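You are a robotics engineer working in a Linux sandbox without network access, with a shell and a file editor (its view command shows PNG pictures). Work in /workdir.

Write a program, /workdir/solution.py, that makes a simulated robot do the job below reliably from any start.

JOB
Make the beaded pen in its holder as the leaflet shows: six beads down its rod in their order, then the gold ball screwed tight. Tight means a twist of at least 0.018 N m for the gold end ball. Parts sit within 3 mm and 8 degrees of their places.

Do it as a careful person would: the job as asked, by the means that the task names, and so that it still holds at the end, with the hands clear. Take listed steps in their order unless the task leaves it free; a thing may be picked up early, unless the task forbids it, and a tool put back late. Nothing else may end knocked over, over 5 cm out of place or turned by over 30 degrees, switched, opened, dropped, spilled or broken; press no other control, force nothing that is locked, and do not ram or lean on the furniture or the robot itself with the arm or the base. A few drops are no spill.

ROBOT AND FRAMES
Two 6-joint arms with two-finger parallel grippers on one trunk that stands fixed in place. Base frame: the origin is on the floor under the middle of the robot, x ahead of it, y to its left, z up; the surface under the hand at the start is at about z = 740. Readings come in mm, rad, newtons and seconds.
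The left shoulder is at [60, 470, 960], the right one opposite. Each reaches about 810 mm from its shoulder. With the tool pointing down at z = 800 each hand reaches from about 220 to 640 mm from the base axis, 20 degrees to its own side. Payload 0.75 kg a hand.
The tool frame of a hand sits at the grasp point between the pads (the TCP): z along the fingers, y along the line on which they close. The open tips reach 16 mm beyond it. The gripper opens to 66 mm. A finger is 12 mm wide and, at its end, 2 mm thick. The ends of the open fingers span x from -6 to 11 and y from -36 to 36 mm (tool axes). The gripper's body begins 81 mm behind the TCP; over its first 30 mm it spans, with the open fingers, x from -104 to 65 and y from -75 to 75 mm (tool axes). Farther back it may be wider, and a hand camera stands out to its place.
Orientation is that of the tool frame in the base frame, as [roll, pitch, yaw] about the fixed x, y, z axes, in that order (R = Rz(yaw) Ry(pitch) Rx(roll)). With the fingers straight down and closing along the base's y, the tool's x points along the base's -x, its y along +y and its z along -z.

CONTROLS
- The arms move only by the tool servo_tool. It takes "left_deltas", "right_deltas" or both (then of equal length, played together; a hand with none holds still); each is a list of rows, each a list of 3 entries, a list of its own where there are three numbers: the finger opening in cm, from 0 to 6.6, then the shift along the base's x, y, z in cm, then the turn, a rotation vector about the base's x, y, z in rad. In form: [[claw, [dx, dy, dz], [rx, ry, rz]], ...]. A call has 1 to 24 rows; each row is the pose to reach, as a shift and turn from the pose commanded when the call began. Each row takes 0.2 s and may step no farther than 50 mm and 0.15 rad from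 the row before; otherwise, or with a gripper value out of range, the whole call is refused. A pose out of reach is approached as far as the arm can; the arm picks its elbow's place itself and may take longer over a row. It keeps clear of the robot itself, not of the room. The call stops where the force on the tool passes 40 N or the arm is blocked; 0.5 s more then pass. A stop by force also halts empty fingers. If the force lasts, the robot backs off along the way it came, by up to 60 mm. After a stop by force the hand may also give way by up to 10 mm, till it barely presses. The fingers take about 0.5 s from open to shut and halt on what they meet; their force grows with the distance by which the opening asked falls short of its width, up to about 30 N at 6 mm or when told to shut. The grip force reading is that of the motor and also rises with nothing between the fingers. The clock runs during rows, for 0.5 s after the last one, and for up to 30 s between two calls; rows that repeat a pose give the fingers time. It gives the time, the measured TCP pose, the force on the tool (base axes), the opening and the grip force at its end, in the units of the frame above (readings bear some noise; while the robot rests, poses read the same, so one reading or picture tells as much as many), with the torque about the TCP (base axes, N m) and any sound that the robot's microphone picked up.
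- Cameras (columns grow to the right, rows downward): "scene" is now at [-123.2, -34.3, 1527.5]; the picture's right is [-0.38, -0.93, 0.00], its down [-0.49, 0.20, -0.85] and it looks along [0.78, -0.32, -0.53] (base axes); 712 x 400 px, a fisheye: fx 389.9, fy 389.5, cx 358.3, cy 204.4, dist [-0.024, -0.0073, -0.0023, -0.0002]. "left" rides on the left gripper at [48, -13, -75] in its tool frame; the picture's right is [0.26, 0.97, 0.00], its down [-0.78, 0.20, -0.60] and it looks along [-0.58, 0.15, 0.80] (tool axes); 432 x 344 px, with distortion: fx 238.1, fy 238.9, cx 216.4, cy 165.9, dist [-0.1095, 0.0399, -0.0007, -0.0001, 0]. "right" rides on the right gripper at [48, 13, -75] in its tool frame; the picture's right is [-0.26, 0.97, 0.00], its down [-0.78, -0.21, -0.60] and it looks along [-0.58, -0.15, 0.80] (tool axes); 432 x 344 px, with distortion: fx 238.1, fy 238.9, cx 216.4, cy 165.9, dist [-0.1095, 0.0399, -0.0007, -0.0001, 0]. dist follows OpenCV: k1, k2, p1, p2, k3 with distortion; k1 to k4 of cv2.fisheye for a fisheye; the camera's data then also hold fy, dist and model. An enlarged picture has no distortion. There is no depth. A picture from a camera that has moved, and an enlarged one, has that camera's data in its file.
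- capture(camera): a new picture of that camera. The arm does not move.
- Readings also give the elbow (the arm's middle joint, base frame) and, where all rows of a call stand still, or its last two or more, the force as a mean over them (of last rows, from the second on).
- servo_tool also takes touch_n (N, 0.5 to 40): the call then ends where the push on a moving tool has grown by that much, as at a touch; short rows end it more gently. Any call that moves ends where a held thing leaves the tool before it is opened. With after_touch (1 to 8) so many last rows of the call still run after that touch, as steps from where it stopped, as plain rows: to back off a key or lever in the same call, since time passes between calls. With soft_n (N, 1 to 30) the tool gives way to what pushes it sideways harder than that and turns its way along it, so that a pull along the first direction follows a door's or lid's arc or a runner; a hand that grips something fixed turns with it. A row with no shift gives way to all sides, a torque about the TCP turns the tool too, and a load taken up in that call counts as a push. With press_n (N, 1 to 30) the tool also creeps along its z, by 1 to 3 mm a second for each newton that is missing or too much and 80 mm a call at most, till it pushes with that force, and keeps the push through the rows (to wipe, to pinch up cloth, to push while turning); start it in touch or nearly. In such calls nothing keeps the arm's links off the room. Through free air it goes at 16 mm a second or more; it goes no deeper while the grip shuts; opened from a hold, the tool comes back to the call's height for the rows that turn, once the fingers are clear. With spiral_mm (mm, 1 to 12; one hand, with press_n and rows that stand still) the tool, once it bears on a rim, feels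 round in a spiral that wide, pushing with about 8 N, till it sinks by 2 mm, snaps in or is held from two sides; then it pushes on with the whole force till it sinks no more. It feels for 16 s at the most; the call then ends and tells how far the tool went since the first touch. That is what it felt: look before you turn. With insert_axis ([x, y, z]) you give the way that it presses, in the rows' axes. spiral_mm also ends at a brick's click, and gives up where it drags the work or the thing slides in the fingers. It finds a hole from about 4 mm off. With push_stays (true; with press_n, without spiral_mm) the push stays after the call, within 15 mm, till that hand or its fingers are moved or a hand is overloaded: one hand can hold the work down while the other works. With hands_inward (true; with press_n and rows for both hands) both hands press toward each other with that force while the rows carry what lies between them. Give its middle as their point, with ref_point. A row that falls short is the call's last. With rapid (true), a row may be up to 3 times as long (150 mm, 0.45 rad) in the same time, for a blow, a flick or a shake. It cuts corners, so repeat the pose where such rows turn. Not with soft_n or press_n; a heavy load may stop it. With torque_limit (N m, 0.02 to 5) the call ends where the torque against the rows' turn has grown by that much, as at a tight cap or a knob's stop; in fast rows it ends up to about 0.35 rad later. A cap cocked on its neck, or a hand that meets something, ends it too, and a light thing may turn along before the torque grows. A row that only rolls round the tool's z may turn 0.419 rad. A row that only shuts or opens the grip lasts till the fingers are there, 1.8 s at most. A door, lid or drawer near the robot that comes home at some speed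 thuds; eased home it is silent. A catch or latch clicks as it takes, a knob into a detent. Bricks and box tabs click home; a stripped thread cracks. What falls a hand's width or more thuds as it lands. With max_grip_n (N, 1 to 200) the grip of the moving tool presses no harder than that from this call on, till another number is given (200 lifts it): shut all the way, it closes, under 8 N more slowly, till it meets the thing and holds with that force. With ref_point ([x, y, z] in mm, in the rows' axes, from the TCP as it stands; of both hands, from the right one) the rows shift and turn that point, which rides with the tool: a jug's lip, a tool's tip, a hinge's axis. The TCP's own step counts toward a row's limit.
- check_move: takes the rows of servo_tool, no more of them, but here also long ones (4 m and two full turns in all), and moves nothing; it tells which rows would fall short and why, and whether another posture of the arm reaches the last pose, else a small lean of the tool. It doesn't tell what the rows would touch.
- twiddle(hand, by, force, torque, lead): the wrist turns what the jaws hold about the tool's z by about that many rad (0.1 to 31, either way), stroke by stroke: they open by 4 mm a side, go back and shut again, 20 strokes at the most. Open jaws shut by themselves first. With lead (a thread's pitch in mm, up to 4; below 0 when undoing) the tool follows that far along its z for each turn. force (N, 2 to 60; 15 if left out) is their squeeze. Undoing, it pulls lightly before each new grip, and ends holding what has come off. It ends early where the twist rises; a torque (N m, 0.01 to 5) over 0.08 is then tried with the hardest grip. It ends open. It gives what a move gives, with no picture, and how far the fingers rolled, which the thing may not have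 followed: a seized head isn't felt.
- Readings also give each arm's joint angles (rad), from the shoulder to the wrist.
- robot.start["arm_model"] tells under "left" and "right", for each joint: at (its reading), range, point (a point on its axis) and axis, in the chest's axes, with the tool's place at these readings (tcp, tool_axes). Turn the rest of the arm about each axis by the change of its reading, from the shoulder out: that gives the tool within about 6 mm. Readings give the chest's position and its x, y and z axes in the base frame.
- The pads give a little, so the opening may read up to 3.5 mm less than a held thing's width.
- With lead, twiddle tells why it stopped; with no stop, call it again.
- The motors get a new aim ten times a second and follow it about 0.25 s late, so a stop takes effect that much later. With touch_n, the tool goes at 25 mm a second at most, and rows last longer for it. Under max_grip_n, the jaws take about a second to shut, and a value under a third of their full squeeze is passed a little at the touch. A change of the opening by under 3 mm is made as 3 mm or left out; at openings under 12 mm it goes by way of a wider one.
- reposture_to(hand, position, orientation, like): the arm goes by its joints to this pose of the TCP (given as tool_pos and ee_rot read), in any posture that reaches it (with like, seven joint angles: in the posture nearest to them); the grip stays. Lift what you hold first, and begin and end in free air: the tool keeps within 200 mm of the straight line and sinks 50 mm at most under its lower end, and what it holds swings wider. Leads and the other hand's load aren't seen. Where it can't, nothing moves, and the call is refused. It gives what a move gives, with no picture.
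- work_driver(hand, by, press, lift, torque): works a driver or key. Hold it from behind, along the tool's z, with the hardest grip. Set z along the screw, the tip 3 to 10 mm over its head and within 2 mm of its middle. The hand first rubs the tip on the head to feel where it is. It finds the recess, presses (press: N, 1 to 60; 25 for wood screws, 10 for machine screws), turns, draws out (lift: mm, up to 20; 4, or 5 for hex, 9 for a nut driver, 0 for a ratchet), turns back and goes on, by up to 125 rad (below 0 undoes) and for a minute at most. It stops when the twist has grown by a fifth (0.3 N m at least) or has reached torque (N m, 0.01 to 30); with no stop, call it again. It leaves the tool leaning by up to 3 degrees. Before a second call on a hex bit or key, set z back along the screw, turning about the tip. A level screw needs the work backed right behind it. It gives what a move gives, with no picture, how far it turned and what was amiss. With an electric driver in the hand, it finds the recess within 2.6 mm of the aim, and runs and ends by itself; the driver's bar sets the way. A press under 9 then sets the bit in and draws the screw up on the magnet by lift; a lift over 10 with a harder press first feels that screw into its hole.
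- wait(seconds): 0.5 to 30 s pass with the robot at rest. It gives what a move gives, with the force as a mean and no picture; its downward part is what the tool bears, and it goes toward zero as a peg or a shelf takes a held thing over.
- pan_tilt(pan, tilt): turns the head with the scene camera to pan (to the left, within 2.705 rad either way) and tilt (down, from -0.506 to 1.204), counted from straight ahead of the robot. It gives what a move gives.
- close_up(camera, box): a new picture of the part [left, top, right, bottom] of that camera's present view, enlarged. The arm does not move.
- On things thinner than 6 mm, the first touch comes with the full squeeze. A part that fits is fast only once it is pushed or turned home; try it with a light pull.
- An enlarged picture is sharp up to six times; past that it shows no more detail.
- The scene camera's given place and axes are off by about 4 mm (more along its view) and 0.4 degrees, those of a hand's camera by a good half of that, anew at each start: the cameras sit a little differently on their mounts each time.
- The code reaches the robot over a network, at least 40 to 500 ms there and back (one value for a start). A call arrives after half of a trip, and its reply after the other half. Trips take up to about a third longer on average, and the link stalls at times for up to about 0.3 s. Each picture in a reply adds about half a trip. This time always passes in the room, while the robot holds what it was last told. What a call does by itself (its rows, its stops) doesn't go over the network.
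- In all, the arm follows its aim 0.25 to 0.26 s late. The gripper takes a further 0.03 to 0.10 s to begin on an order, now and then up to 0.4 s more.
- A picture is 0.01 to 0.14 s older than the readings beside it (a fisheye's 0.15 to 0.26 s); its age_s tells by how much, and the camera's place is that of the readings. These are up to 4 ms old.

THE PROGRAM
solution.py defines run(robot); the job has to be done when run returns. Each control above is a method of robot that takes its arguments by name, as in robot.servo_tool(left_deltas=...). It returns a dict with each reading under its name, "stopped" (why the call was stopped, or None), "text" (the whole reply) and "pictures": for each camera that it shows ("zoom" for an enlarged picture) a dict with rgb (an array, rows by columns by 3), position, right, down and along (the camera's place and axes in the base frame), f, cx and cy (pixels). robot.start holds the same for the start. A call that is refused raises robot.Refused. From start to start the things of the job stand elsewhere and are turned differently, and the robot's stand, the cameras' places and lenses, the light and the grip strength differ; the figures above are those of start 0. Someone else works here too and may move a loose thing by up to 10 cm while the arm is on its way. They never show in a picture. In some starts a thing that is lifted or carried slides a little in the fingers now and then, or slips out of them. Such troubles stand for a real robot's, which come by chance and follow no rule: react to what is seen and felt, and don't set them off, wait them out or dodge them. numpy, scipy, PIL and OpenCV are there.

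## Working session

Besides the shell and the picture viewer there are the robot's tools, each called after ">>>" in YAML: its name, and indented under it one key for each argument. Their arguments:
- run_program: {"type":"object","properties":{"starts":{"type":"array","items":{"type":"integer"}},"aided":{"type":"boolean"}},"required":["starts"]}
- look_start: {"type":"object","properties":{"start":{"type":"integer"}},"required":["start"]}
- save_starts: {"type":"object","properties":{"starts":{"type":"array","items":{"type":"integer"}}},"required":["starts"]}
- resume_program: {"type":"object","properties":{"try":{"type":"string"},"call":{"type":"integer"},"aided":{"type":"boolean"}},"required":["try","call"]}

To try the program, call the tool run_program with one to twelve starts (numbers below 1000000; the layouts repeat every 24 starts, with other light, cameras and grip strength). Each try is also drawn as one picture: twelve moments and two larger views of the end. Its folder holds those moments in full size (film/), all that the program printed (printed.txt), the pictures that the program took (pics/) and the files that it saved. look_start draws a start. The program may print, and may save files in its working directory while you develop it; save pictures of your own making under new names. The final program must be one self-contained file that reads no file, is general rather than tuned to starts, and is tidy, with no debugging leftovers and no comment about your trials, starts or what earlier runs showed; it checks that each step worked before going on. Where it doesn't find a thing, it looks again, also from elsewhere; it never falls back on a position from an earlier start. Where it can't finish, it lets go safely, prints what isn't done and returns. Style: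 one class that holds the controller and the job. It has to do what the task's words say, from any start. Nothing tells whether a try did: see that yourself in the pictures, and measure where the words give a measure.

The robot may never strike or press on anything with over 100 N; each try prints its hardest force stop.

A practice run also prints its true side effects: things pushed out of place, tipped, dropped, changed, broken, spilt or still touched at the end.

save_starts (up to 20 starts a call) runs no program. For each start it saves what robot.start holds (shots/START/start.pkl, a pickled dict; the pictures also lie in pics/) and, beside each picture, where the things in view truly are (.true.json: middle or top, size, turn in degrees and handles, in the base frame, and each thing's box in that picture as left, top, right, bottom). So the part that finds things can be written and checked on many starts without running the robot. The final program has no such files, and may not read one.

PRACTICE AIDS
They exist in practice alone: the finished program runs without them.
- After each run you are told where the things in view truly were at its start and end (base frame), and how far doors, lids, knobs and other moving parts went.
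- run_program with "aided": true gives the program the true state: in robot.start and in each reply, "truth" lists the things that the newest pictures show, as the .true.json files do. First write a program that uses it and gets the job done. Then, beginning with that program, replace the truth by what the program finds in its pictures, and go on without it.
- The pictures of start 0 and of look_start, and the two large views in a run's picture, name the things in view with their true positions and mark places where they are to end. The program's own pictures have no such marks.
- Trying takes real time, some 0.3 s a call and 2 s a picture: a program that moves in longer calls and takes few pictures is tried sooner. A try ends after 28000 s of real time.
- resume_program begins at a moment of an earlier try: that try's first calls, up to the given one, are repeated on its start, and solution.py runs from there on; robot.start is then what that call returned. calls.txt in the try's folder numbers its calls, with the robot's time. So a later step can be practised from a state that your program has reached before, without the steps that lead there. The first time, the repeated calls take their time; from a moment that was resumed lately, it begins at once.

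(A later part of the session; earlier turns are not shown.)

>>> run_program:
  starts: [0]
  aided: true

```text
start 0: the program ran to its end; ended at 7 s after 9 calls; force stops 0; side effects: none; picture: runs/003_start0/film.png
truly, at the start (base frame, mm): white round bead middle [358.0, 69.0, 748.0], turned -112.0 degrees; teal faceted bead middle [498.0, 46.0, 747.0], turned 81.0 degrees; black flat bead middle [497.0, -178.0, 763.0], turned -100.0 degrees; pink ribbed bead middle [568.0, 269.0, 751.0], turned -20.0 degrees; yellow flat bead middle [447.0, -142.0, 763.0], turned -100.0 degrees; purple round bead middle [428.0, 247.0, 748.0], turned 2.0 degrees; gold end ball middle [548.0, 152.0, 760.0], turned -100.0 degrees; pink pen blank middle [475.0, -40.0, 829.0], turned -90.0 degrees; bead board middle [536.0, 163.0, 752.0], turned -110.0 degrees; blue faceted bead middle [572.0, 179.0, 765.0], turned -110.0 degrees; red round bead middle [429.0, -249.0, 766.0], turned -100.0 degrees; bead board middle [465.0, -200.0, 752.0], turned -100.0 degrees; green ribbed bead middle [488.0, -232.0, 769.0], turned -100.0 degrees
truly, at the end (base frame, mm): white round bead middle [358.0, 69.0, 748.0], turned -112.0 degrees; teal faceted bead middle [498.0, 46.0, 747.0], turned 81.0 degrees; black flat bead middle [497.0, -178.0, 763.0], turned -100.0 degrees; pink ribbed bead middle [568.0, 269.0, 751.0], turned -20.0 degrees; yellow flat bead middle [447.0, -142.0, 763.0], turned -100.0 degrees; purple round bead middle [428.0, 247.0, 748.0], turned 2.0 degrees; gold end ball middle [548.0, 152.0, 760.0], turned -100.0 degrees; red round bead middle [429.0, -249.0, 766.0], turned -100.0 degrees
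8]
right_elbow: [-17.0, -531.9, 1250.0]
chest position: [0.0, -0.1, 959.9]
chest axes: [[1.0, 0.0, 0.0], [0.0, 1.0, 0.0], [0.0, 0.0, 1.0]]
head pan, tilt: [-0.002, 0.698] dict_keys([])
taken dict_keys(['stopped', 'text', 'taken', 'truth', 'pictures'])
scene (400, 712, 3) {'position': array([-121. ,   -0. , 1515.5]), 'right': array([-0.001, -1.   ,  0.   ]), 'down': array([-6.432e-01,  6.000e-04, -7.657e-01]), 'along': array([ 7.657e-01, -7.000e-04, -6.432e-01]), 'f': 389.9, 'cx': 358.3, 'cy': 204.4, 'fy': 389.5, 'dist': array([-0.024 , -0.0073, -0.0023, -0.0002]), 'model': 'fisheye', 'age_s': 0.2}
3.80 times; it has an f, cx and cy of its own
z0 (712, 712, 3) {'position': array([-121. ,   -0. , 1515.5]), 'right': array([-9.e-04, -1.e+00,  0.e+00]), 'down': array([-6.432e-01,  6.000e-04, -7.657e-01]), 'along': array([ 7.657e-01, -7.000e-04, -6.432e-01]), 'f': 1479.7, 'cx': 348.9, 'cy': 434.6, 'age_s': 0.201}
6.81 times; it has an f, cx and cy of its own
z1 (712, 712, 3) {'position': array([-121. ,   -0. , 1515.5]), 'right': array([-9.e-04, -1.e+00,  0.e+00]), 'down': array([-6.432e-01,  6.000e-04, -7.657e-01]), 'along': array([ 7.657e-01, -7.000e-04, -6.432e-01]), 'f': 2656.1, 'cx': 590.8, 'cy': 702.4, 'age_s': 0.188}
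6.81 times; it has an f, cx and cy of its own
z2 (712, 712, 3) {'position': array([-121. ,   -0. , 1515.5]), 'right': array([-9.e-04, -1.e+00,  0.e+00]), 'down': array([-6.432e-01,  6.000e-04, -7.657e-01]), 'along': array([ 7.657e-01, -7.000e-04, -6.432e-01]), 'f': 2656.1, 'cx': 96.6, 'cy': 702.4, 'age_s': 0.199}
6.81 times; it has an f, cx and cy of its own
z3 (712, 712, 3) {'position': array([-121. ,   -0. , 1515.5]), 'right': array([-9.e-04, -1.e+00,  0.e+00]), 'down': array([-6.432e-01,  6.000e-04, -7.657e-01]), 'along': array([ 7.657e-01, -7.000e-04, -6.432e-01]), 'f': 2656.1, 'cx': 587.3, 'cy': 281.7, 'age_s': 0.187}
6.81 times; it has an f, cx and cy of its own
z4 (712, 712, 3) {'position': array([-121. ,   -0. , 1515.5]), 'right': array([-9.e-04, -1.e+00,  0.e+00]), 'down': array([-6.432e-01,  6.000e-04, -7.657e-01]), 'along': array([ 7.657e-01, -7.000e-04, -6.432e-01]), 'f': 2656.1, 'cx': 100.1, 'cy': 281.7, 'age_s': 0.208}
5.69 times; it has an f, cx and cy of its own
z5 (712, 712, 3) {'position': array([-121. ,   -0. , 1515.5]), 'right': array([-9.e-04, -1.e+00,  0.e+00]), 'down': array([-6.432e-01,  6.000e-04, -7.657e-01]), 'along': array([ 7.657e-01, -7.000e-04, -6.432e-01]), 'f': 2219.6, 'cx': 345.9, 'cy': -89.4, 'age_s': 0.185}
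```

```bash
cd /workdir && ls -R runs/003_start0 && cat runs/003_start0/calls.txt && head -60 runs/003_start0/printed.txt | cut -c1-400
```

```text
runs/003_start0:
calls.txt
film
film.png
pics
printed.txt
scene.png
solution.py
z0.png
z1.png
z2.png
z3.png
z4.png
z5.png

runs/003_start0/film:
00_0s.png
01_0s.png
02_6s.png
03_6s.png
04_6s.png
05_6s.png
06_6s.png
07_6s.png
08_6s.png
09_6s.png
10_7s.png
11_7s.png

runs/003_start0/pics:
000_left.json
000_left.png
000_right.json
000_right.png
000_scene.json
000_scene.png
004_scene.json
004_scene.png
005_zoom.json
005_zoom.png
006_zoom.json
006_zoom.png
007_zoom.json
007_zoom.png
008_zoom.json
008_zoom.png
009_zoom.json
009_zoom.png
010_zoom.json
010_zoom.png
1 4.6 s servo_tool
2 6.0 s pan_tilt
3 6.1 s capture
4 6.3 s close_up
5 6.5 s close_up
6 6.7 s close_up
7 7.0 s close_up
8 7.2 s close_up
9 7.4 s close_up
['Refused', 'start']
t: 4.6
left_tool_pos: [240.5, 295.0, 1097.9]
left_ee_rot: [3.138, -0.009, 3.138]
left_ft_force: [1.3, -2.6, 2.3]
left_moment: [-0.04, -0.08, 0.05]
left_opening: 65.9
left_grip_force: 0.1
left_joint angles: [0.768, -0.342, 0.0, 1.796, 0.003, 1.696, 0.763]
left_elbow: [28.1, 501.0, 1263.0]
right_tool_pos: [207.4, -351.4, 1130.4]
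right_ee_rot: [-3.14, -0.005, -3.136]
right_ft_force: [1.0, 2.1, 2.1]
right_moment: [-0.01, -0.05, -0.04]
right_opening: 65.9
right_grip_force: 0.1
right_joint angles: [0.674, -0.524, 0.0, 1.822, 0.003, 1.85, 0.67]
right_elbow: [-17.0, -531.1, 1249.9]
left joints allow a turn about the tool's z of: [3.665, -2.269]
right joints allow a turn about the tool's z of: [2.269, -3.665]
chest position: [0.0, -0.1, 959.9]
chest axes: [[1.0, 0.0, 0.0], [0.0, 1.0, 0.0], [0.0, 0.0, 1.0]]
head pan, tilt: [-0.389, 0.562] dict_keys([])
t: 6.0
left_tool_pos: [240.4, 295.3, 1097.7]
left_ee_rot: [3.136, -0.009, 3.138]
left_ft_force: [1.3, -3.2, 1.7]
left_moment: [-0.01, -0.06, 0.05]
left_opening: 65.9
left_grip_force: 0.1
left_joint angles: [0.768, -0.344, 0.0, 1.798, 0.003, 1.696, 0.763]
left_elbow: [28.1, 501.0, 1263.0]
right_tool_pos: [207.2, -351.6, 1130.2]
right_ee_rot: [-3.14, -0.007, -3.136]
right_ft_force: [1.2, 2.1, 2.1]
right_moment: [-0.02, -0.05, -0.04]
right_opening: 65.9
right_grip_force: 0.1
right_joint angles: [0.674, -0.524, 0.0, 1.824, 0.003, 1.85, 0.668]
right_elbow: [-17.0, -531.9, 1250.0]
chest position: [0.0, -0.1, 959.9]
chest axes: [[1.0, 0.0, 0.0], [0.0, 1.0, 0.0], [0.0, 0.0, 1.0]]
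head pan, tilt: [-0.002, 0.698] dict_keys([])
taken dict_keys(['stopped', 'text', 'taken', 'truth', 'pictures'])
scene (400, 712, 3) {'position': array([-121. ,   -0. , 1515.5]), 'right': array([-0.001, -1.   ,  0.   ]), 'down': array([-6.432e-01,  6.000e-04, -7.657e-01]), 'along': array([ 7.657e-01, -7.000e-04, -6.432e-01]), 'f': 389.9, 'cx': 358.3, 'cy': 204.4, 'fy': 389.5, 'dist': array([-0.024 , -0.0073, -0.0023, -0.0002]), 'model': 'fisheye', 'age_s': 0.2}
3.80 times; it has an f, cx and cy of its own
z0 (712, 712, 3) {'position': array([-121. ,   -0. , 1515.5]), 'right': array([-9.e-04, -1.e+00,  0.e+00]), 'down': array([-6.432e-01,  6.000e-04, -7.657e-01]), 'along': array([ 7.657e-01, -7.000e-04, -6.432e-01]), 'f': 1479.7, 'cx': 348.9, 'cy': 434.6, 'age_s': 0.201}
6.81 times; it has an f, cx and cy of its own
z1 (712, 712, 3) {'position': array([-121. ,   -0. , 1515.5]), 'right': array([-9.e-04, -1.e+00,  0.e+00]), 'down': array([-6.432e-01,  6.000e-04, -7.657e-01]), 'along': array([ 7.657e-01, -7.000e-04, -6.432e-01]), 'f': 2656.1, 'cx': 590.8, 'cy': 702.4, 'age_s': 0.188}
6.81 times; it has an f, cx and cy of its own
z2 (712, 712, 3) {'position': array([-121. ,   -0. , 1515.5]), 'right': array([-9.e-04, -1.e+00,  0.e+00]), 'down': array([-6.432e-01,  6.000e-04, -7.657e-01]), 'along': array([ 7.657e-01, -7.000e-04, -6.432e-01]), 'f': 2656.1, 'cx': 96.6, 'cy': 702.4, 'age_s': 0.199}
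6.81 times; it has an f, cx and cy of its own
z3 (712, 712, 3) {'position': array([-121. ,   -0. , 1515.5]), 'right': array([-9.e-04, -1.e+00,  0.e+00]), 'down': array([-6.432e-01,  6.000e-04, -7.657e-01]), 'along': array([ 7.657e-01, -7.000e-04, -6.432e-01]), 'f': 2656.1, 'cx': 587.3, 'cy': 281.7, 'age_s': 0.187}
6.81 times; it has an f, cx and cy of its own
z4 (712, 712, 3) {'position': array([-121. ,   -0. , 1515.5]), 'right': array([-9.e-04, -1.e+00,  0.e+00]), 'down': array([-6.432e-01,  6.000e-04, -7.657e-01]), 'along': array([ 7.657e-01, -7.000e-04, -6.432e-01]), 'f': 2656.1, 'cx': 100.1, 'cy': 281.7, 'age_s': 0.208}
5.69 times; it has an f, cx and cy of its own
z5 (712, 712, 3) {'position': array([-121. ,   -0. , 1515.5]), 'right': array([-9.e-04, -1.e+00,  0.e+00]), 'down': array([-6.432e-01,  6.000e-04, -7.657e-01]), 'along': array([ 7.657e-01, -7.000e-04, -6.432e-01]), 'f': 2219.6, 'cx': 345.9, 'cy': -89.4, 'age_s': 0.185}
```

View /workdir/runs/003_start0/film.png

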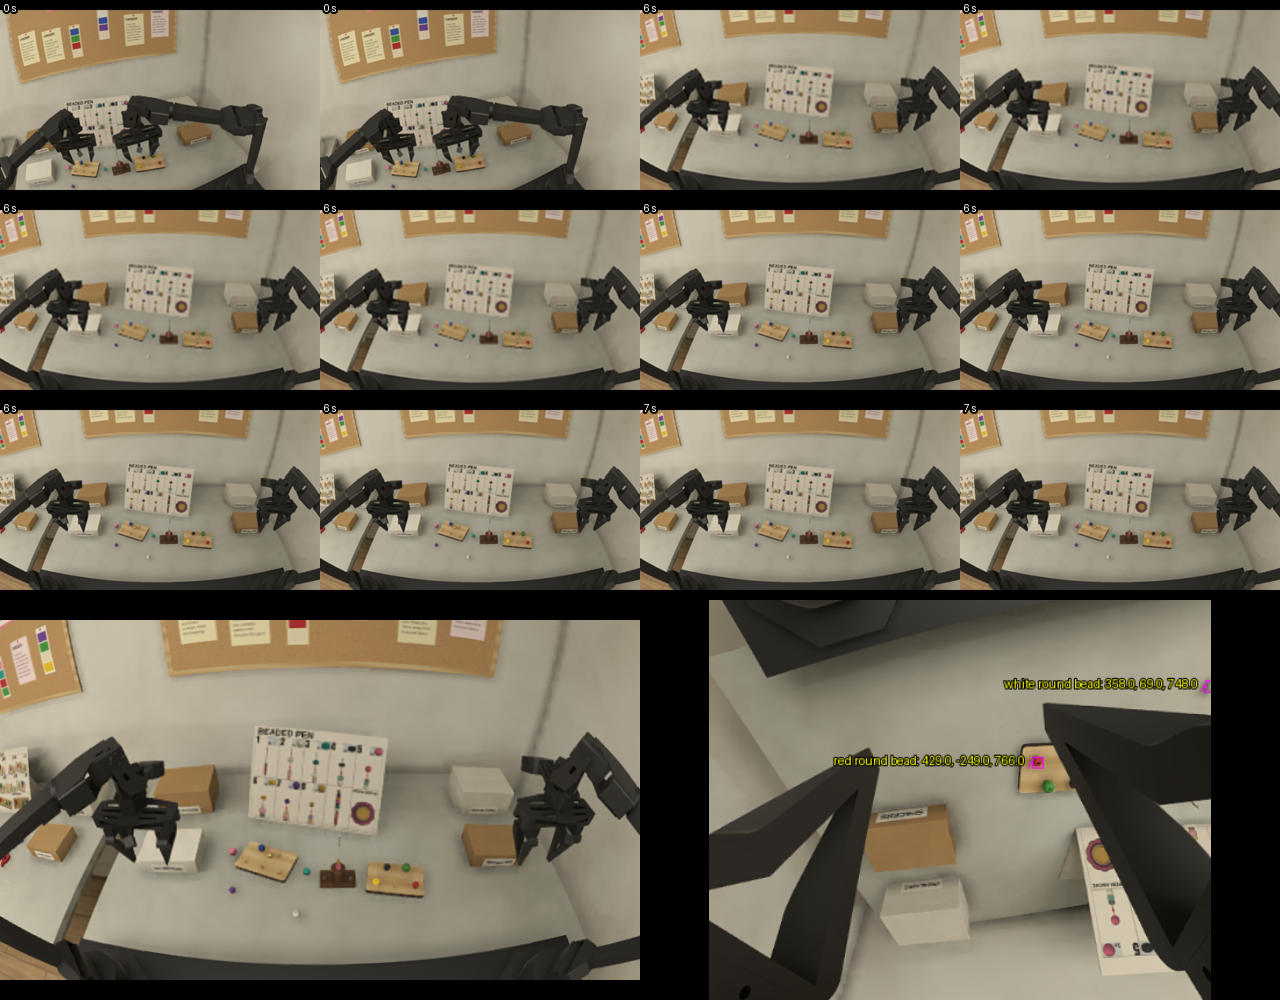

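View /workdir/runs/003_start0/z0.png

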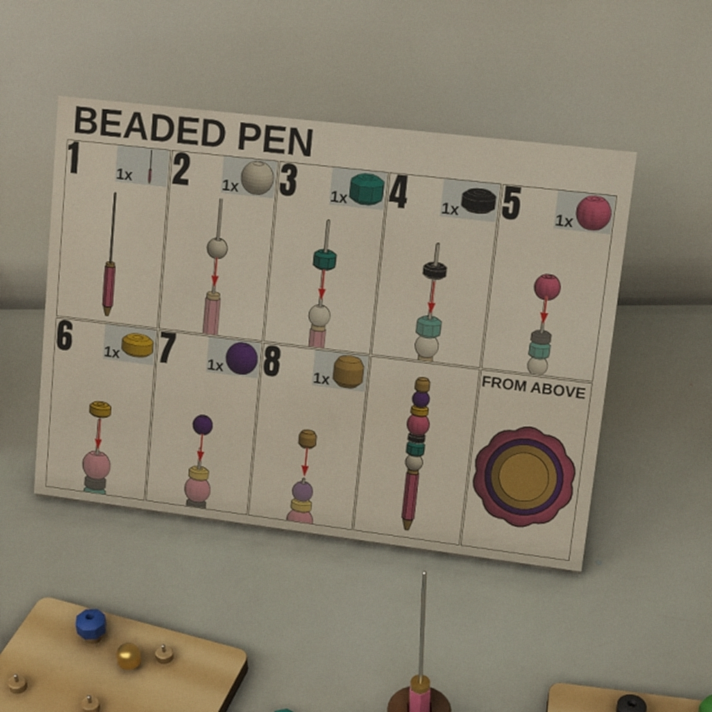

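View /workdir/runs/003_start0/z5.png

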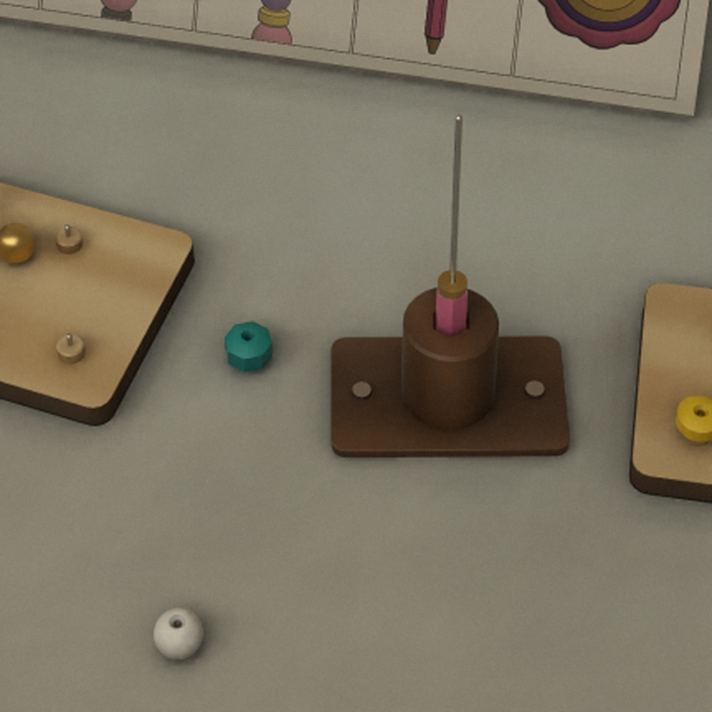

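View /workdir/runs/003_start0/z4.png

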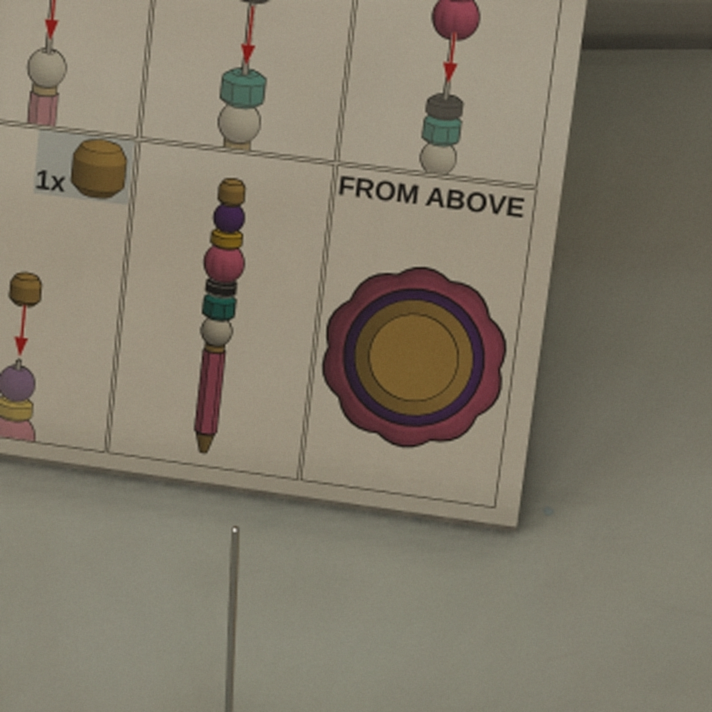

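View /workdir/runs/003_start0/z3.png

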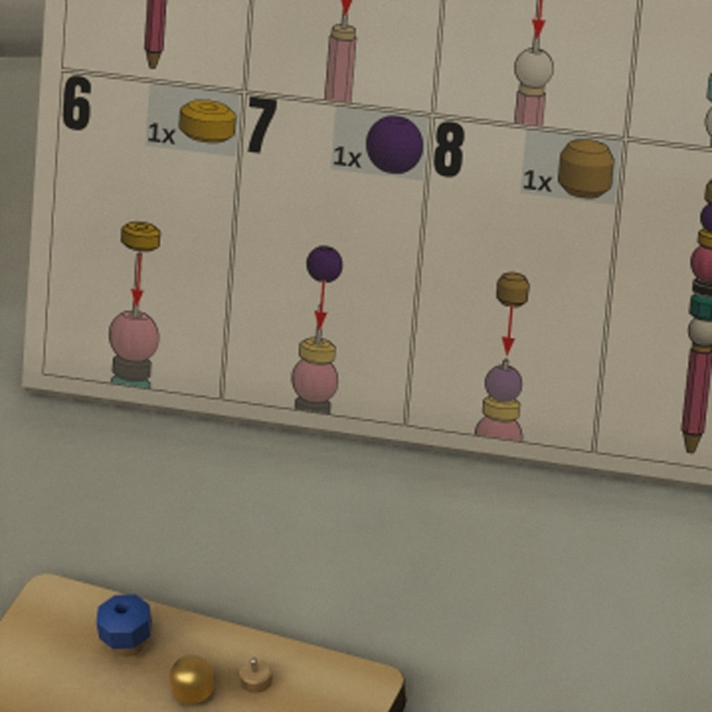

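```bash
mkdir -p /workdir/dev && cd /workdir && cat > dev/lib.py <<'EOF'
import numpy as np, cv2, pickle
from scipy.spatial.transform import Rotation as Rot
SH={'left':np.array([60.,470,960]),'right':np.array([60.,-470,960])}
L1,L2,L3=305.85,300.,199.7
def unit(v): v=np.asarray(v,float); return v/np.linalg.norm(v)
def rv(v): return Rot.from_rotvec(v).as_matrix()
def rvec(R): return Rot.from_matrix(R).as_rotvec()
def rpy(e): return Rot.from_euler('xyz',e).as_matrix()
DOWN=np.diag([-1.,1,-1])
def tool_R(az,tilt,spin=0):
    return rv([0,0,az])@rv([0,-tilt,0])@DOWN@rv([0,0,spin])
def heading(hand,p): d=np.asarray(p)[:2]-SH[hand][:2]; return np.arctan2(d[1],d[0])
def ik(hand,p,R):
    w=p-L3*R[:,2]-SH[hand]; az=np.arctan2(w[1],w[0]); r=np.hypot(w[0],w[1]); D=np.hypot(r,w[2])
    if D>L1+L2: return None
    bend=np.pi-np.arccos((L1**2+L2**2-D*D)/(2*L1*L2))
    up=np.arctan2(r,w[2])-np.arccos((L1**2+D*D-L2**2)/(2*L1*D))
    F=rv([0,0,az])@rv([0,up+bend-np.pi/2,0])
    M=F.T@R; z=M[:,2]
    q5=np.arccos(np.clip(z[0],-1,1)); q4=np.arctan2(z[1],-z[2])
    N=(rv([q4,0,0])@rv([0,q5,0])).T@M
    q6=np.arctan2(N[1,0],-N[2,0])
    s=-1 if hand=='left' else 1
    return np.array([s*az,up-0.196,bend+0.196,s*q4,q5,s*q6])
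def project(pic,P):
    P=np.atleast_2d(P)-pic['position']; c=np.stack([P@pic['right'],P@pic['down'],P@pic['along']],1)
    x=c[:,:2]/c[:,2:]; r=np.linalg.norm(x,axis=1,keepdims=True)+1e-12
    if pic.get('model')=='fisheye':
        t=np.arctan(r);k=pic['dist']; x=x/r*t*(1+k[0]*t**2+k[1]*t**4+k[2]*t**6+k[3]*t**8)
    elif pic.get('model')=='radial':
        k=pic['dist']; x=x*(1+k[0]*r**2+k[1]*r**4)
    return x*[pic['f'],pic.get('fy',pic['f'])]+[pic['cx'],pic['cy']]
class Dev:
    def __init__(s,robot):
        s.robot=robot; s.r=robot.start; s.open={h:min(66,s.r[h+'_opening']) for h in SH}; s.log=[]; s.truth={}; s.cam=dict(robot.start.get('pictures',{})); s.note(s.r)
    def note(s,r):
        for t in r.get('truth',[]) or []:
            if isinstance(t,dict) and 'name' in t: s.truth[t['name']]=t
    def pose(s,h): return np.array(s.r[h+'_tool_pos']),rpy(s.r[h+'_ee_rot'])
    def servo(s,**k):
        s.r=s.robot.servo_tool(**k)
        if s.r['stopped']: print('STOP',s.r['stopped'])
        return s.r
    def step(s,h,dp,dr=(0,0,0),n=None,opening=None,hold=0,speed=35,**k):
        dp=np.array(dp,float);dr=np.array(dr,float)
        if opening is not None: s.open[h]=opening
        if n is None: n=int(max(1,np.ceil(np.linalg.norm(dp)/speed),np.ceil(np.linalg.norm(dr)/0.11)))
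        while n>0:
            m=min(n,24-hold); f=m/n
            rows=[[s.open[h]/10,(dp*f*(i+1)/m/10).tolist(),(dr*f*(i+1)/m).tolist()] for i in range(m)]
            rows+=[rows[-1]]*hold
            s.servo(**{h+'_deltas':rows},**k); dp=dp*(1-f);dr=dr*(1-f);n-=m
            if s.r['stopped']: break
        return s.r
    def goto(s,h,p,R,opening=None,iters=2,**k):
        for i in range(iters):
            p0,R0=s.pose(h); s.step(h,np.array(p)-p0,rvec(R@R0.T),opening=opening,**k)
        p0,R0=s.pose(h); print('goto',h,np.round(p,1),'err',np.round(p0-p,1),np.round(np.degrees(rvec(R0@R.T)),2),'F',s.r[h+'_ft_force'])
    def keep(s,name,r,key):
        p=r['pictures'][key]; s.note(r)
        s.log.append(dict(name=name,pic=p,read={k:v for k,v in s.r.items() if k not in('pictures','text')},truth=r.get('truth')))
        cv2.imwrite(name+'.png',p['rgb'][:,:,::-1]); return p
    def snap(s,cam,name):
        p=s.keep(name,s.robot.capture(camera=cam),cam); s.cam[cam]=p; return p
    def zoom(s,cam,box,name):
        return s.keep(name,s.robot.close_up(camera=cam,box=[float(b) for b in box]),'zoom')
    def zoom_at(s,cam,P,half,name):
        u=project(s.cam[cam],P)[0]; return s.zoom(cam,[u[0]-half,u[1]-half,u[0]+half,u[1]+half],name)
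    def dump(s): pickle.dump(s.log,open('log.pkl','wb'))
    def T(s,name): return np.array(s.truth[name]['centre'])
EOF
python3 -c "
import sys; sys.path.insert(0,'dev')
from lib import *
d=pickle.load(open('shots/0/start.pkl','rb'))
for h in SH: print(ik(h,np.array(d[h+'_tool_pos']),rpy(d[h+'_ee_rot'])),d[h+'_joint angles'])
"
cat > solution.py <<'EOF'
import sys; sys.path.insert(0,'/workdir/dev')
from lib import *
def run(robot):
    d=Dev(robot); print(robot.start['truth'][:2])
    tip=np.array([475,-40,913.])
    for h in SH:
        p,R=d.pose(h); az=heading(h,tip); u=np.array([np.cos(az),np.sin(az),0])
        d.goto(h,tip-u*170+[0,0,110],tool_R(az,np.radians(30)),iters=1)
    for h in SH:
        az=heading(h,tip); u=np.array([np.cos(az),np.sin(az),0])
        d.goto(h,tip-u*110+[0,0,10],tool_R(az,np.radians(50)))
        print(d.r[h+'_joint angles'],ik(h,*d.pose(h)))
        d.snap(h,h+'_a')
        d.zoom_at(h,tip,36,h+'_az')
    robot.pan_tilt(pan=0,tilt=0.8); robot.wait(seconds=0.5)
    d.snap('scene','scene')
    d.zoom_at('scene',tip,60,'scene_z')
    h='right'
    # small step response
    for k,(dp) in enumerate([[1,0,0]]*8+[[-1,0,0]]*10+[[0,1,0]]*8+[[0,-1,0]]*10+[[0,0,1]]*8+[[0,0,-1]]*10):
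        d.step(h,dp); print(dp,d.r[h+'_tool_pos'],d.r[h+'_ee_rot'],d.r[h+'_ft_force'])
    # beads from near
    h='left'
    for name in ['white round bead','teal faceted bead','pink ribbed bead']:
        b=d.T(name); az=heading(h,b); R=tool_R(az,np.radians(25))
        p,_=d.pose(h); d.goto(h,[b[0]-30,b[1]+30,900],R,iters=1)
        d.goto(h,b-R[:,2]*45,R)
        d.snap(h,name[:4]); d.zoom_at(h,b,45,name[:4]+'_z')
        d.step(h,-R[:,2]*100)
    d.dump()
EOF
```

```text
[0.92650111 0.3946003  1.11811289 0.00175696 1.6497611  0.92291961] [0.927, 0.394, 0.0, 1.117, 0.002, 1.651, 0.922]
[1.04660473e+00 1.97024099e-01 1.30028437e+00 6.03153371e-04
 1.66502370e+00 1.04096583e+00] [1.047, 0.195, 0.0, 1.3, 0.0, 1.665, 1.04]
```

>>> run_program:
  starts: [0]
  aided: true

```text
start 0: the program ran to its end; ended at 75 s after 86 calls; force stops 0; side effects: none; picture: runs/004_start0/film.png
truly, at the start (base frame, mm): white round bead middle [358.0, 69.0, 748.0], turned -112.0 degrees; teal faceted bead middle [498.0, 46.0, 747.0], turned 81.0 degrees; black flat bead middle [497.0, -178.0, 763.0], turned -100.0 degrees; pink ribbed bead middle [568.0, 269.0, 751.0], turned -20.0 degrees; yellow flat bead middle [447.0, -142.0, 763.0], turned -100.0 degrees; purple round bead middle [428.0, 247.0, 748.0], turned 2.0 degrees; gold end ball middle [548.0, 152.0, 760.0], turned -100.0 degrees; pink pen blank middle [475.0, -40.0, 829.0], turned -90.0 degrees; bead board middle [536.0, 163.0, 752.0], turned -110.0 degrees; blue faceted bead middle [572.0, 179.0, 765.0], turned -110.0 degrees; red round bead middle [429.0, -249.0, 766.0], turned -100.0 degrees; bead board middle [465.0, -200.0, 752.0], turned -100.0 degrees; green ribbed bead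 middle [488.0, -232.0, 769.0], turned -100.0 degrees
truly, at the end (base frame, mm): teal faceted bead middle [498.0, 46.0, 747.0], turned 81.0 degrees; pink ribbed bead middle [568.0, 269.0, 751.0], turned -20.0 degrees; purple round bead middle [428.0, 247.0, 748.0], turned 2.0 degrees; gold end ball middle [548.0, 152.0, 760.0], turned -100.0 degrees; blue faceted bead middle [572.0, 179.0, 765.0], turned -110.0 degrees; pink pen blank middle [475.0, -40.0, 829.0], turned -90.0 degrees; bead board middle [536.0, 163.0, 752.0], turned -110.0 degrees; bead board middle [465.0, -200.0, 752.0], turned -100.0 degrees; white supply box middle [550.0, 460.0, 767.0], turned -87.0 degrees; brown supply box middle [820.0, 480.0, 790.0], turned -85.0 degrees; leaflet middle [777.0, 20.0, 873.0], turned -102.0 degrees
3.2, -115.3, 915.5] [3.133, 0.865, -2.341] [-0.2, 0.2, 0.1]
[0, -1, 0] [393.1, -115.2, 915.6] [3.135, 0.866, -2.339] [0.9, 1.2, -0.5]
[0, -1, 0] [393.1, -115.2, 915.6] [3.135, 0.866, -2.339] [1.7, 1.5, 0.4]
[0, -1, 0] [393.1, -115.0, 915.9] [3.135, 0.866, -2.337] [1.8, 2.6, 0.5]
[0, -1, 0] [392.5, -115.8, 915.1] [3.136, 0.864, -2.335] [2.4, 2.5, -0.4]
[0, -1, 0] [392.6, -116.0, 915.1] [3.136, 0.864, -2.333] [2.6, 2.8, -1.1]
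[0, -1, 0] [392.9, -117.1, 914.4] [3.138, 0.862, -2.335] [3.9, 3.9, -1.3]
[0, -1, 0] [392.0, -118.4, 914.0] [3.135, 0.862, -2.338] [2.5, 2.3, -1.2]
[0, -1, 0] [392.4, -118.7, 914.2] [3.138, 0.862, -2.335] [2.2, 2.9, -1.9]
[0, 0, 1] [392.8, -119.0, 914.6] [3.136, 0.864, -2.335] [3.0, 3.2, -2.0]
[0, 0, 1] [392.5, -119.3, 915.6] [3.136, 0.864, -2.335] [2.8, 3.8, -2.9]
[0, 0, 1] [392.7, -119.7, 915.7] [3.138, 0.864, -2.333] [1.5, 2.3, -1.6]
[0, 0, 1] [392.9, -119.8, 917.5] [3.136, 0.866, -2.335] [3.3, 3.9, -2.4]
[0, 0, 1] [392.8, -120.3, 917.1] [3.136, 0.862, -2.337] [1.7, 2.7, -1.8]
[0, 0, 1] [392.6, -120.8, 919.0] [3.136, 0.864, -2.337] [2.5, 3.4, -1.2]
[0, 0, 1] [392.5, -121.2, 918.9] [3.135, 0.861, -2.34] [1.7, 1.5, -3.2]
[0, 0, 1] [392.5, -121.3, 920.2] [3.131, 0.862, -2.346] [2.3, 2.1, -2.4]
[0, 0, -1] [392.5, -121.3, 920.3] [3.136, 0.862, -2.339] [1.1, 0.8, -1.6]
[0, 0, -1] [392.3, -121.2, 920.4] [3.136, 0.862, -2.339] [1.3, 0.3, -0.7]
[0, 0, -1] [392.2, -120.9, 920.7] [3.135, 0.866, -2.339] [1.3, 0.8, -0.4]
[0, 0, -1] [392.6, -120.2, 921.3] [3.134, 0.869, -2.339] [0.6, 1.2, 0.5]
[0, 0, -1] [392.7, -120.0, 921.5] [3.135, 0.871, -2.337] [-0.1, 1.3, 0.3]
[0, 0, -1] [392.6, -119.1, 922.2] [3.135, 0.876, -2.335] [1.2, 2.2, 1.3]
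[0, 0, -1] [392.6, -119.2, 922.1] [3.135, 0.876, -2.333] [-0.3, 1.3, 0.5]
[0, 0, -1] [392.6, -118.8, 922.5] [3.134, 0.88, -2.335] [-0.6, 0.1, 2.0]
[0, 0, -1] [392.8, -118.6, 922.0] [3.133, 0.881, -2.335] [0.3, 0.7, 1.2]
[0, 0, -1] [392.8, -118.5, 921.3] [3.131, 0.881, -2.337] [-0.4, 0.6, 1.6]
goto left [328.  99. 900.] err [ 3.  -0.9 -1.9] [0.01 0.11 0.31] F [3.1, -2.6, -1.1]
goto left [346.7  84.3 788.8] err [-0.2 -0.3 -0.2] [-0.28  0.02 -0.31] F [-2.5, 2.8, 2.2]
goto left [468.  76. 900.] err [-3.8  4.1  1.8] [ 0.45 -0.17 -0.05] F [-3.2, 3.8, -0.2]
goto left [484.3  59.2 787.8] err [ 1.1 -0.5  0.2] [-0.04 -0.09  0.28] F [-4.1, 3.9, 0.8]
goto left [538. 299. 900.] err [-1.1  0.   1.6] [-0.15  0.26  0.19] F [4.0, -2.5, -1.7]
goto left [550.3 276.  791.8] err [-0.3  0.8  0.3] [-0.31 -0.29  0.21] F [-4.6, 2.3, 1.5]
```

```bash
cd /workdir && head -48 runs/004_start0/printed.txt | cut -c1-300; cat > dev/mont.py <<'EOF'
import sys,cv2,numpy as np
def mont(files,out,cols=3,h=460,label=True):
    ims=[]
    for f in files:
        im=cv2.imread(f) if isinstance(f,str) else f
        s=min(h/im.shape[0],h*1.3/im.shape[1]); im=cv2.resize(im,None,fx=s,fy=s,interpolation=cv2.INTER_AREA if s<1 else cv2.INTER_CUBIC)
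        if label and isinstance(f,str): cv2.putText(im,f.split('/')[-1][:-4],(3,16),0,0.5,(0,255,255),1)
        ims.append(im)
    W=max(i.shape[1] for i in ims);H=max(i.shape[0] for i in ims)
    rows=(len(ims)+cols-1)//cols; M=np.zeros((rows*H,cols*W,3),np.uint8)
    for k,im in enumerate(ims): M[k//cols*H:k//cols*H+im.shape[0],k%cols*W:k%cols*W+im.shape[1]]=im
    cv2.imwrite(out,M)
if __name__=='__main__':
    mont(sys.argv[4:],sys.argv[1],int(sys.argv[2]),int(sys.argv[3]))
EOF
cd runs/004_start0; python3 ../../dev/mont.py ../../pics/m.png 3 380 left_a.png right_a.png scene.png left_az.png right_az.png scene_z.png; python3 ../../dev/mont.py ../../pics/m2.png 3 380 whit.png teal.png pink.png whit_z.png teal_z.png pink_z.png
```

```text
[{'name': 'white round bead', 'centre': [358.0, 69.0, 748.0], 'size': [19.0, 19.0, 17.0], 'yaw': -112.0, 'tilt': 0, 'foot_top_z': [740.0, 757.0]}, {'name': 'teal faceted bead', 'centre': [498.0, 46.0, 747.0], 'size': [21.0, 21.0, 15.0], 'yaw': 81.0, 'tilt': 0, 'foot_top_z': [740.0, 755.0]}]
goto left [ 367.7   91.9 1023. ] err [-0.9 -1.8 -4.5] [ 0.45  1.5  -0.31] F [2.6, -4.4, 1.2]
goto right [ 356.9 -162.3 1023. ] err [-1.1 -0.3 -3.1] [-0.56  1.28  0.09] F [3.6, 3.6, 1.0]
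goto left [405.6  45.3 923. ] err [-0.3  4.5 -5.4] [0.3  0.32 0.4 ] F [-2.0, 3.5, 0.4]
[0.883, 0.321, 0.0, 1.89, -0.017, 0.066, 0.019] [ 0.8834159   0.32040126  1.88904836 -0.01963022  0.06715559  0.02206589]
goto right [ 398.6 -119.2  923. ] err [0.2 0.1 0.7] [ 0.22  0.12 -0.32] F [0.1, 0.1, 2.4]
[0.805, 0.159, 0.0, 2.119, 0.241, -0.01, -0.234] [ 0.80374174  0.15967919  2.1180412  -2.95094807  0.01033149  2.95811301]
[1, 0, 0] [398.4, -119.3, 921.7] [3.138, 0.871, -2.346] [-0.7, -1.0, 1.3]
[1, 0, 0] [398.3, -119.3, 920.9] [3.14, 0.869, -2.344] [-0.7, -1.2, 1.9]
[1, 0, 0] [398.3, -119.6, 920.2] [3.14, 0.869, -2.342] [-1.7, -2.0, 1.8]
[1, 0, 0] [398.2, -119.5, 918.3] [3.14, 0.864, -2.342] [-1.9, -2.1, 0.6]
[1, 0, 0] [398.6, -119.3, 918.7] [3.14, 0.866, -2.342] [-3.1, -2.8, -0.4]
[1, 0, 0] [398.7, -118.8, 918.9] [-3.141, 0.866, -2.339] [-2.8, -2.9, 1.1]
[1, 0, 0] [399.0, -118.6, 918.6] [-3.14, 0.864, -2.337] [-3.1, -3.2, 0.1]
[1, 0, 0] [399.9, -118.1, 918.2] [-3.138, 0.864, -2.337] [-3.7, -2.7, 0.1]
[-1, 0, 0] [400.1, -118.1, 918.3] [-3.14, 0.865, -2.339] [-1.6, -1.4, -0.4]
[-1, 0, 0] [400.0, -117.9, 918.3] [-3.14, 0.865, -2.339] [0.4, -0.4, -0.1]
[-1, 0, 0] [400.0, -118.0, 918.3] [3.136, 0.866, -2.346] [-0.6, 0.5, 0.1]
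[-1, 0, 0] [400.0, -118.0, 918.3] [3.138, 0.866, -2.346] [1.5, 0.9, 0.5]
[-1, 0, 0] [399.9, -118.0, 918.2] [3.14, 0.865, -2.342] [2.4, 2.0, 0.1]
[-1, 0, 0] [399.2, -118.5, 917.3] [3.14, 0.864, -2.342] [1.8, 1.9, -0.7]
[-1, 0, 0] [398.6, -119.3, 916.1] [3.14, 0.862, -2.342] [3.3, 3.3, -0.3]
[-1, 0, 0] [398.0, -119.7, 915.3] [3.135, 0.86, -2.349] [2.8, 1.9, -0.8]
[-1, 0, 0] [396.5, -119.4, 915.0] [3.131, 0.859, -2.351] [3.2, 3.6, -1.1]
[-1, 0, 0] [396.4, -119.4, 915.0] [3.131, 0.859, -2.351] [2.8, 3.2, -0.3]
[0, 1, 0] [395.5, -119.2, 914.0] [3.131, 0.857, -2.349] [2.6, 3.1, -1.2]
[0, 1, 0] [394.8, -118.6, 914.2] [3.13, 0.859, -2.351] [2.6, 1.5, -1.4]
[0, 1, 0] [394.7, -118.5, 914.2] [3.13, 0.859, -2.353] [1.3, 1.5, -1.1]
[0, 1, 0] [394.0, -117.2, 914.9] [3.133, 0.862, -2.344] [1.0, 0.8, -0.4]
[0, 1, 0] [393.9, -117.0, 915.0] [3.133, 0.862, -2.344] [-0.3, 0.2, -0.4]
[0, 1, 0] [393.7, -116.8, 915.1] [3.133, 0.862, -2.344] [-0.6, -0.2, 0.4]
[0, 1, 0] [393.7, -116.4, 915.2] [3.133, 0.864, -2.344] [-1.7, -0.7, -0.2]
[0, 1, 0] [393.1, -115.6, 915.1] [3.129, 0.864, -2.346] [-1.1, -2.0, -0.2]
[0, -1, 0] [393.1, -115.3, 915.4] [3.131, 0.864, -2.344] [-0.3, -1.5, 0.3]
[0, -1, 0] [393.2, -115.3, 915.5] [3.133, 0.865, -2.341] [-0.2, 0.2, 0.1]
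[0, -1, 0] [393.1, -115.2, 915.6] [3.135, 0.866, -2.339] [0.9, 1.2, -0.5]
[0, -1, 0] [393.1, -115.2, 915.6] [3.135, 0.866, -2.339] [1.7, 1.5, 0.4]
[0, -1, 0] [393.1, -115.0, 915.9] [3.135, 0.866, -2.337] [1.8, 2.6, 0.5]
[0, -1, 0] [392.5, -115.8, 915.1] [3.136, 0.864, -2.335] [2.4, 2.5, -0.4]
[0, -1, 0] [392.6, -116.0, 915.1] [3.136, 0.864, -2.333] [2.6, 2.8, -1.1]
[0, -1, 0] [392.9, -117.1, 914.4] [3.138, 0.862, -2.335] [3.9, 3.9, -1.3]
[0, -1, 0] [392.0, -118.4, 914.0] [3.135, 0.862, -2.338] [2.5, 2.3, -1.2]
[0, -1, 0] [392.4, -118.7, 914.2] [3.138, 0.862, -2.335] [2.2, 2.9, -1.9]
[0, 0, 1] [392.8, -119.0, 914.6] [3.136, 0.864, -2.335] [3.0, 3.2, -2.0]
[0, 0, 1] [392.5, -119.3, 915.6] [3.136, 0.864, -2.335] [2.8, 3.8, -2.9]
[0, 0, 1] [392.7, -119.7, 915.7] [3.138, 0.864, -2.333] [1.5, 2.3, -1.6]
[0, 0, 1] [392.9, -119.8, 917.5] [3.136, 0.866, -2.335] [3.3, 3.9, -2.4]
[0, 0, 1] [392.8, -120.3, 917.1] [3.136, 0.862, -2.337] [1.7, 2.7, -1.8]
```

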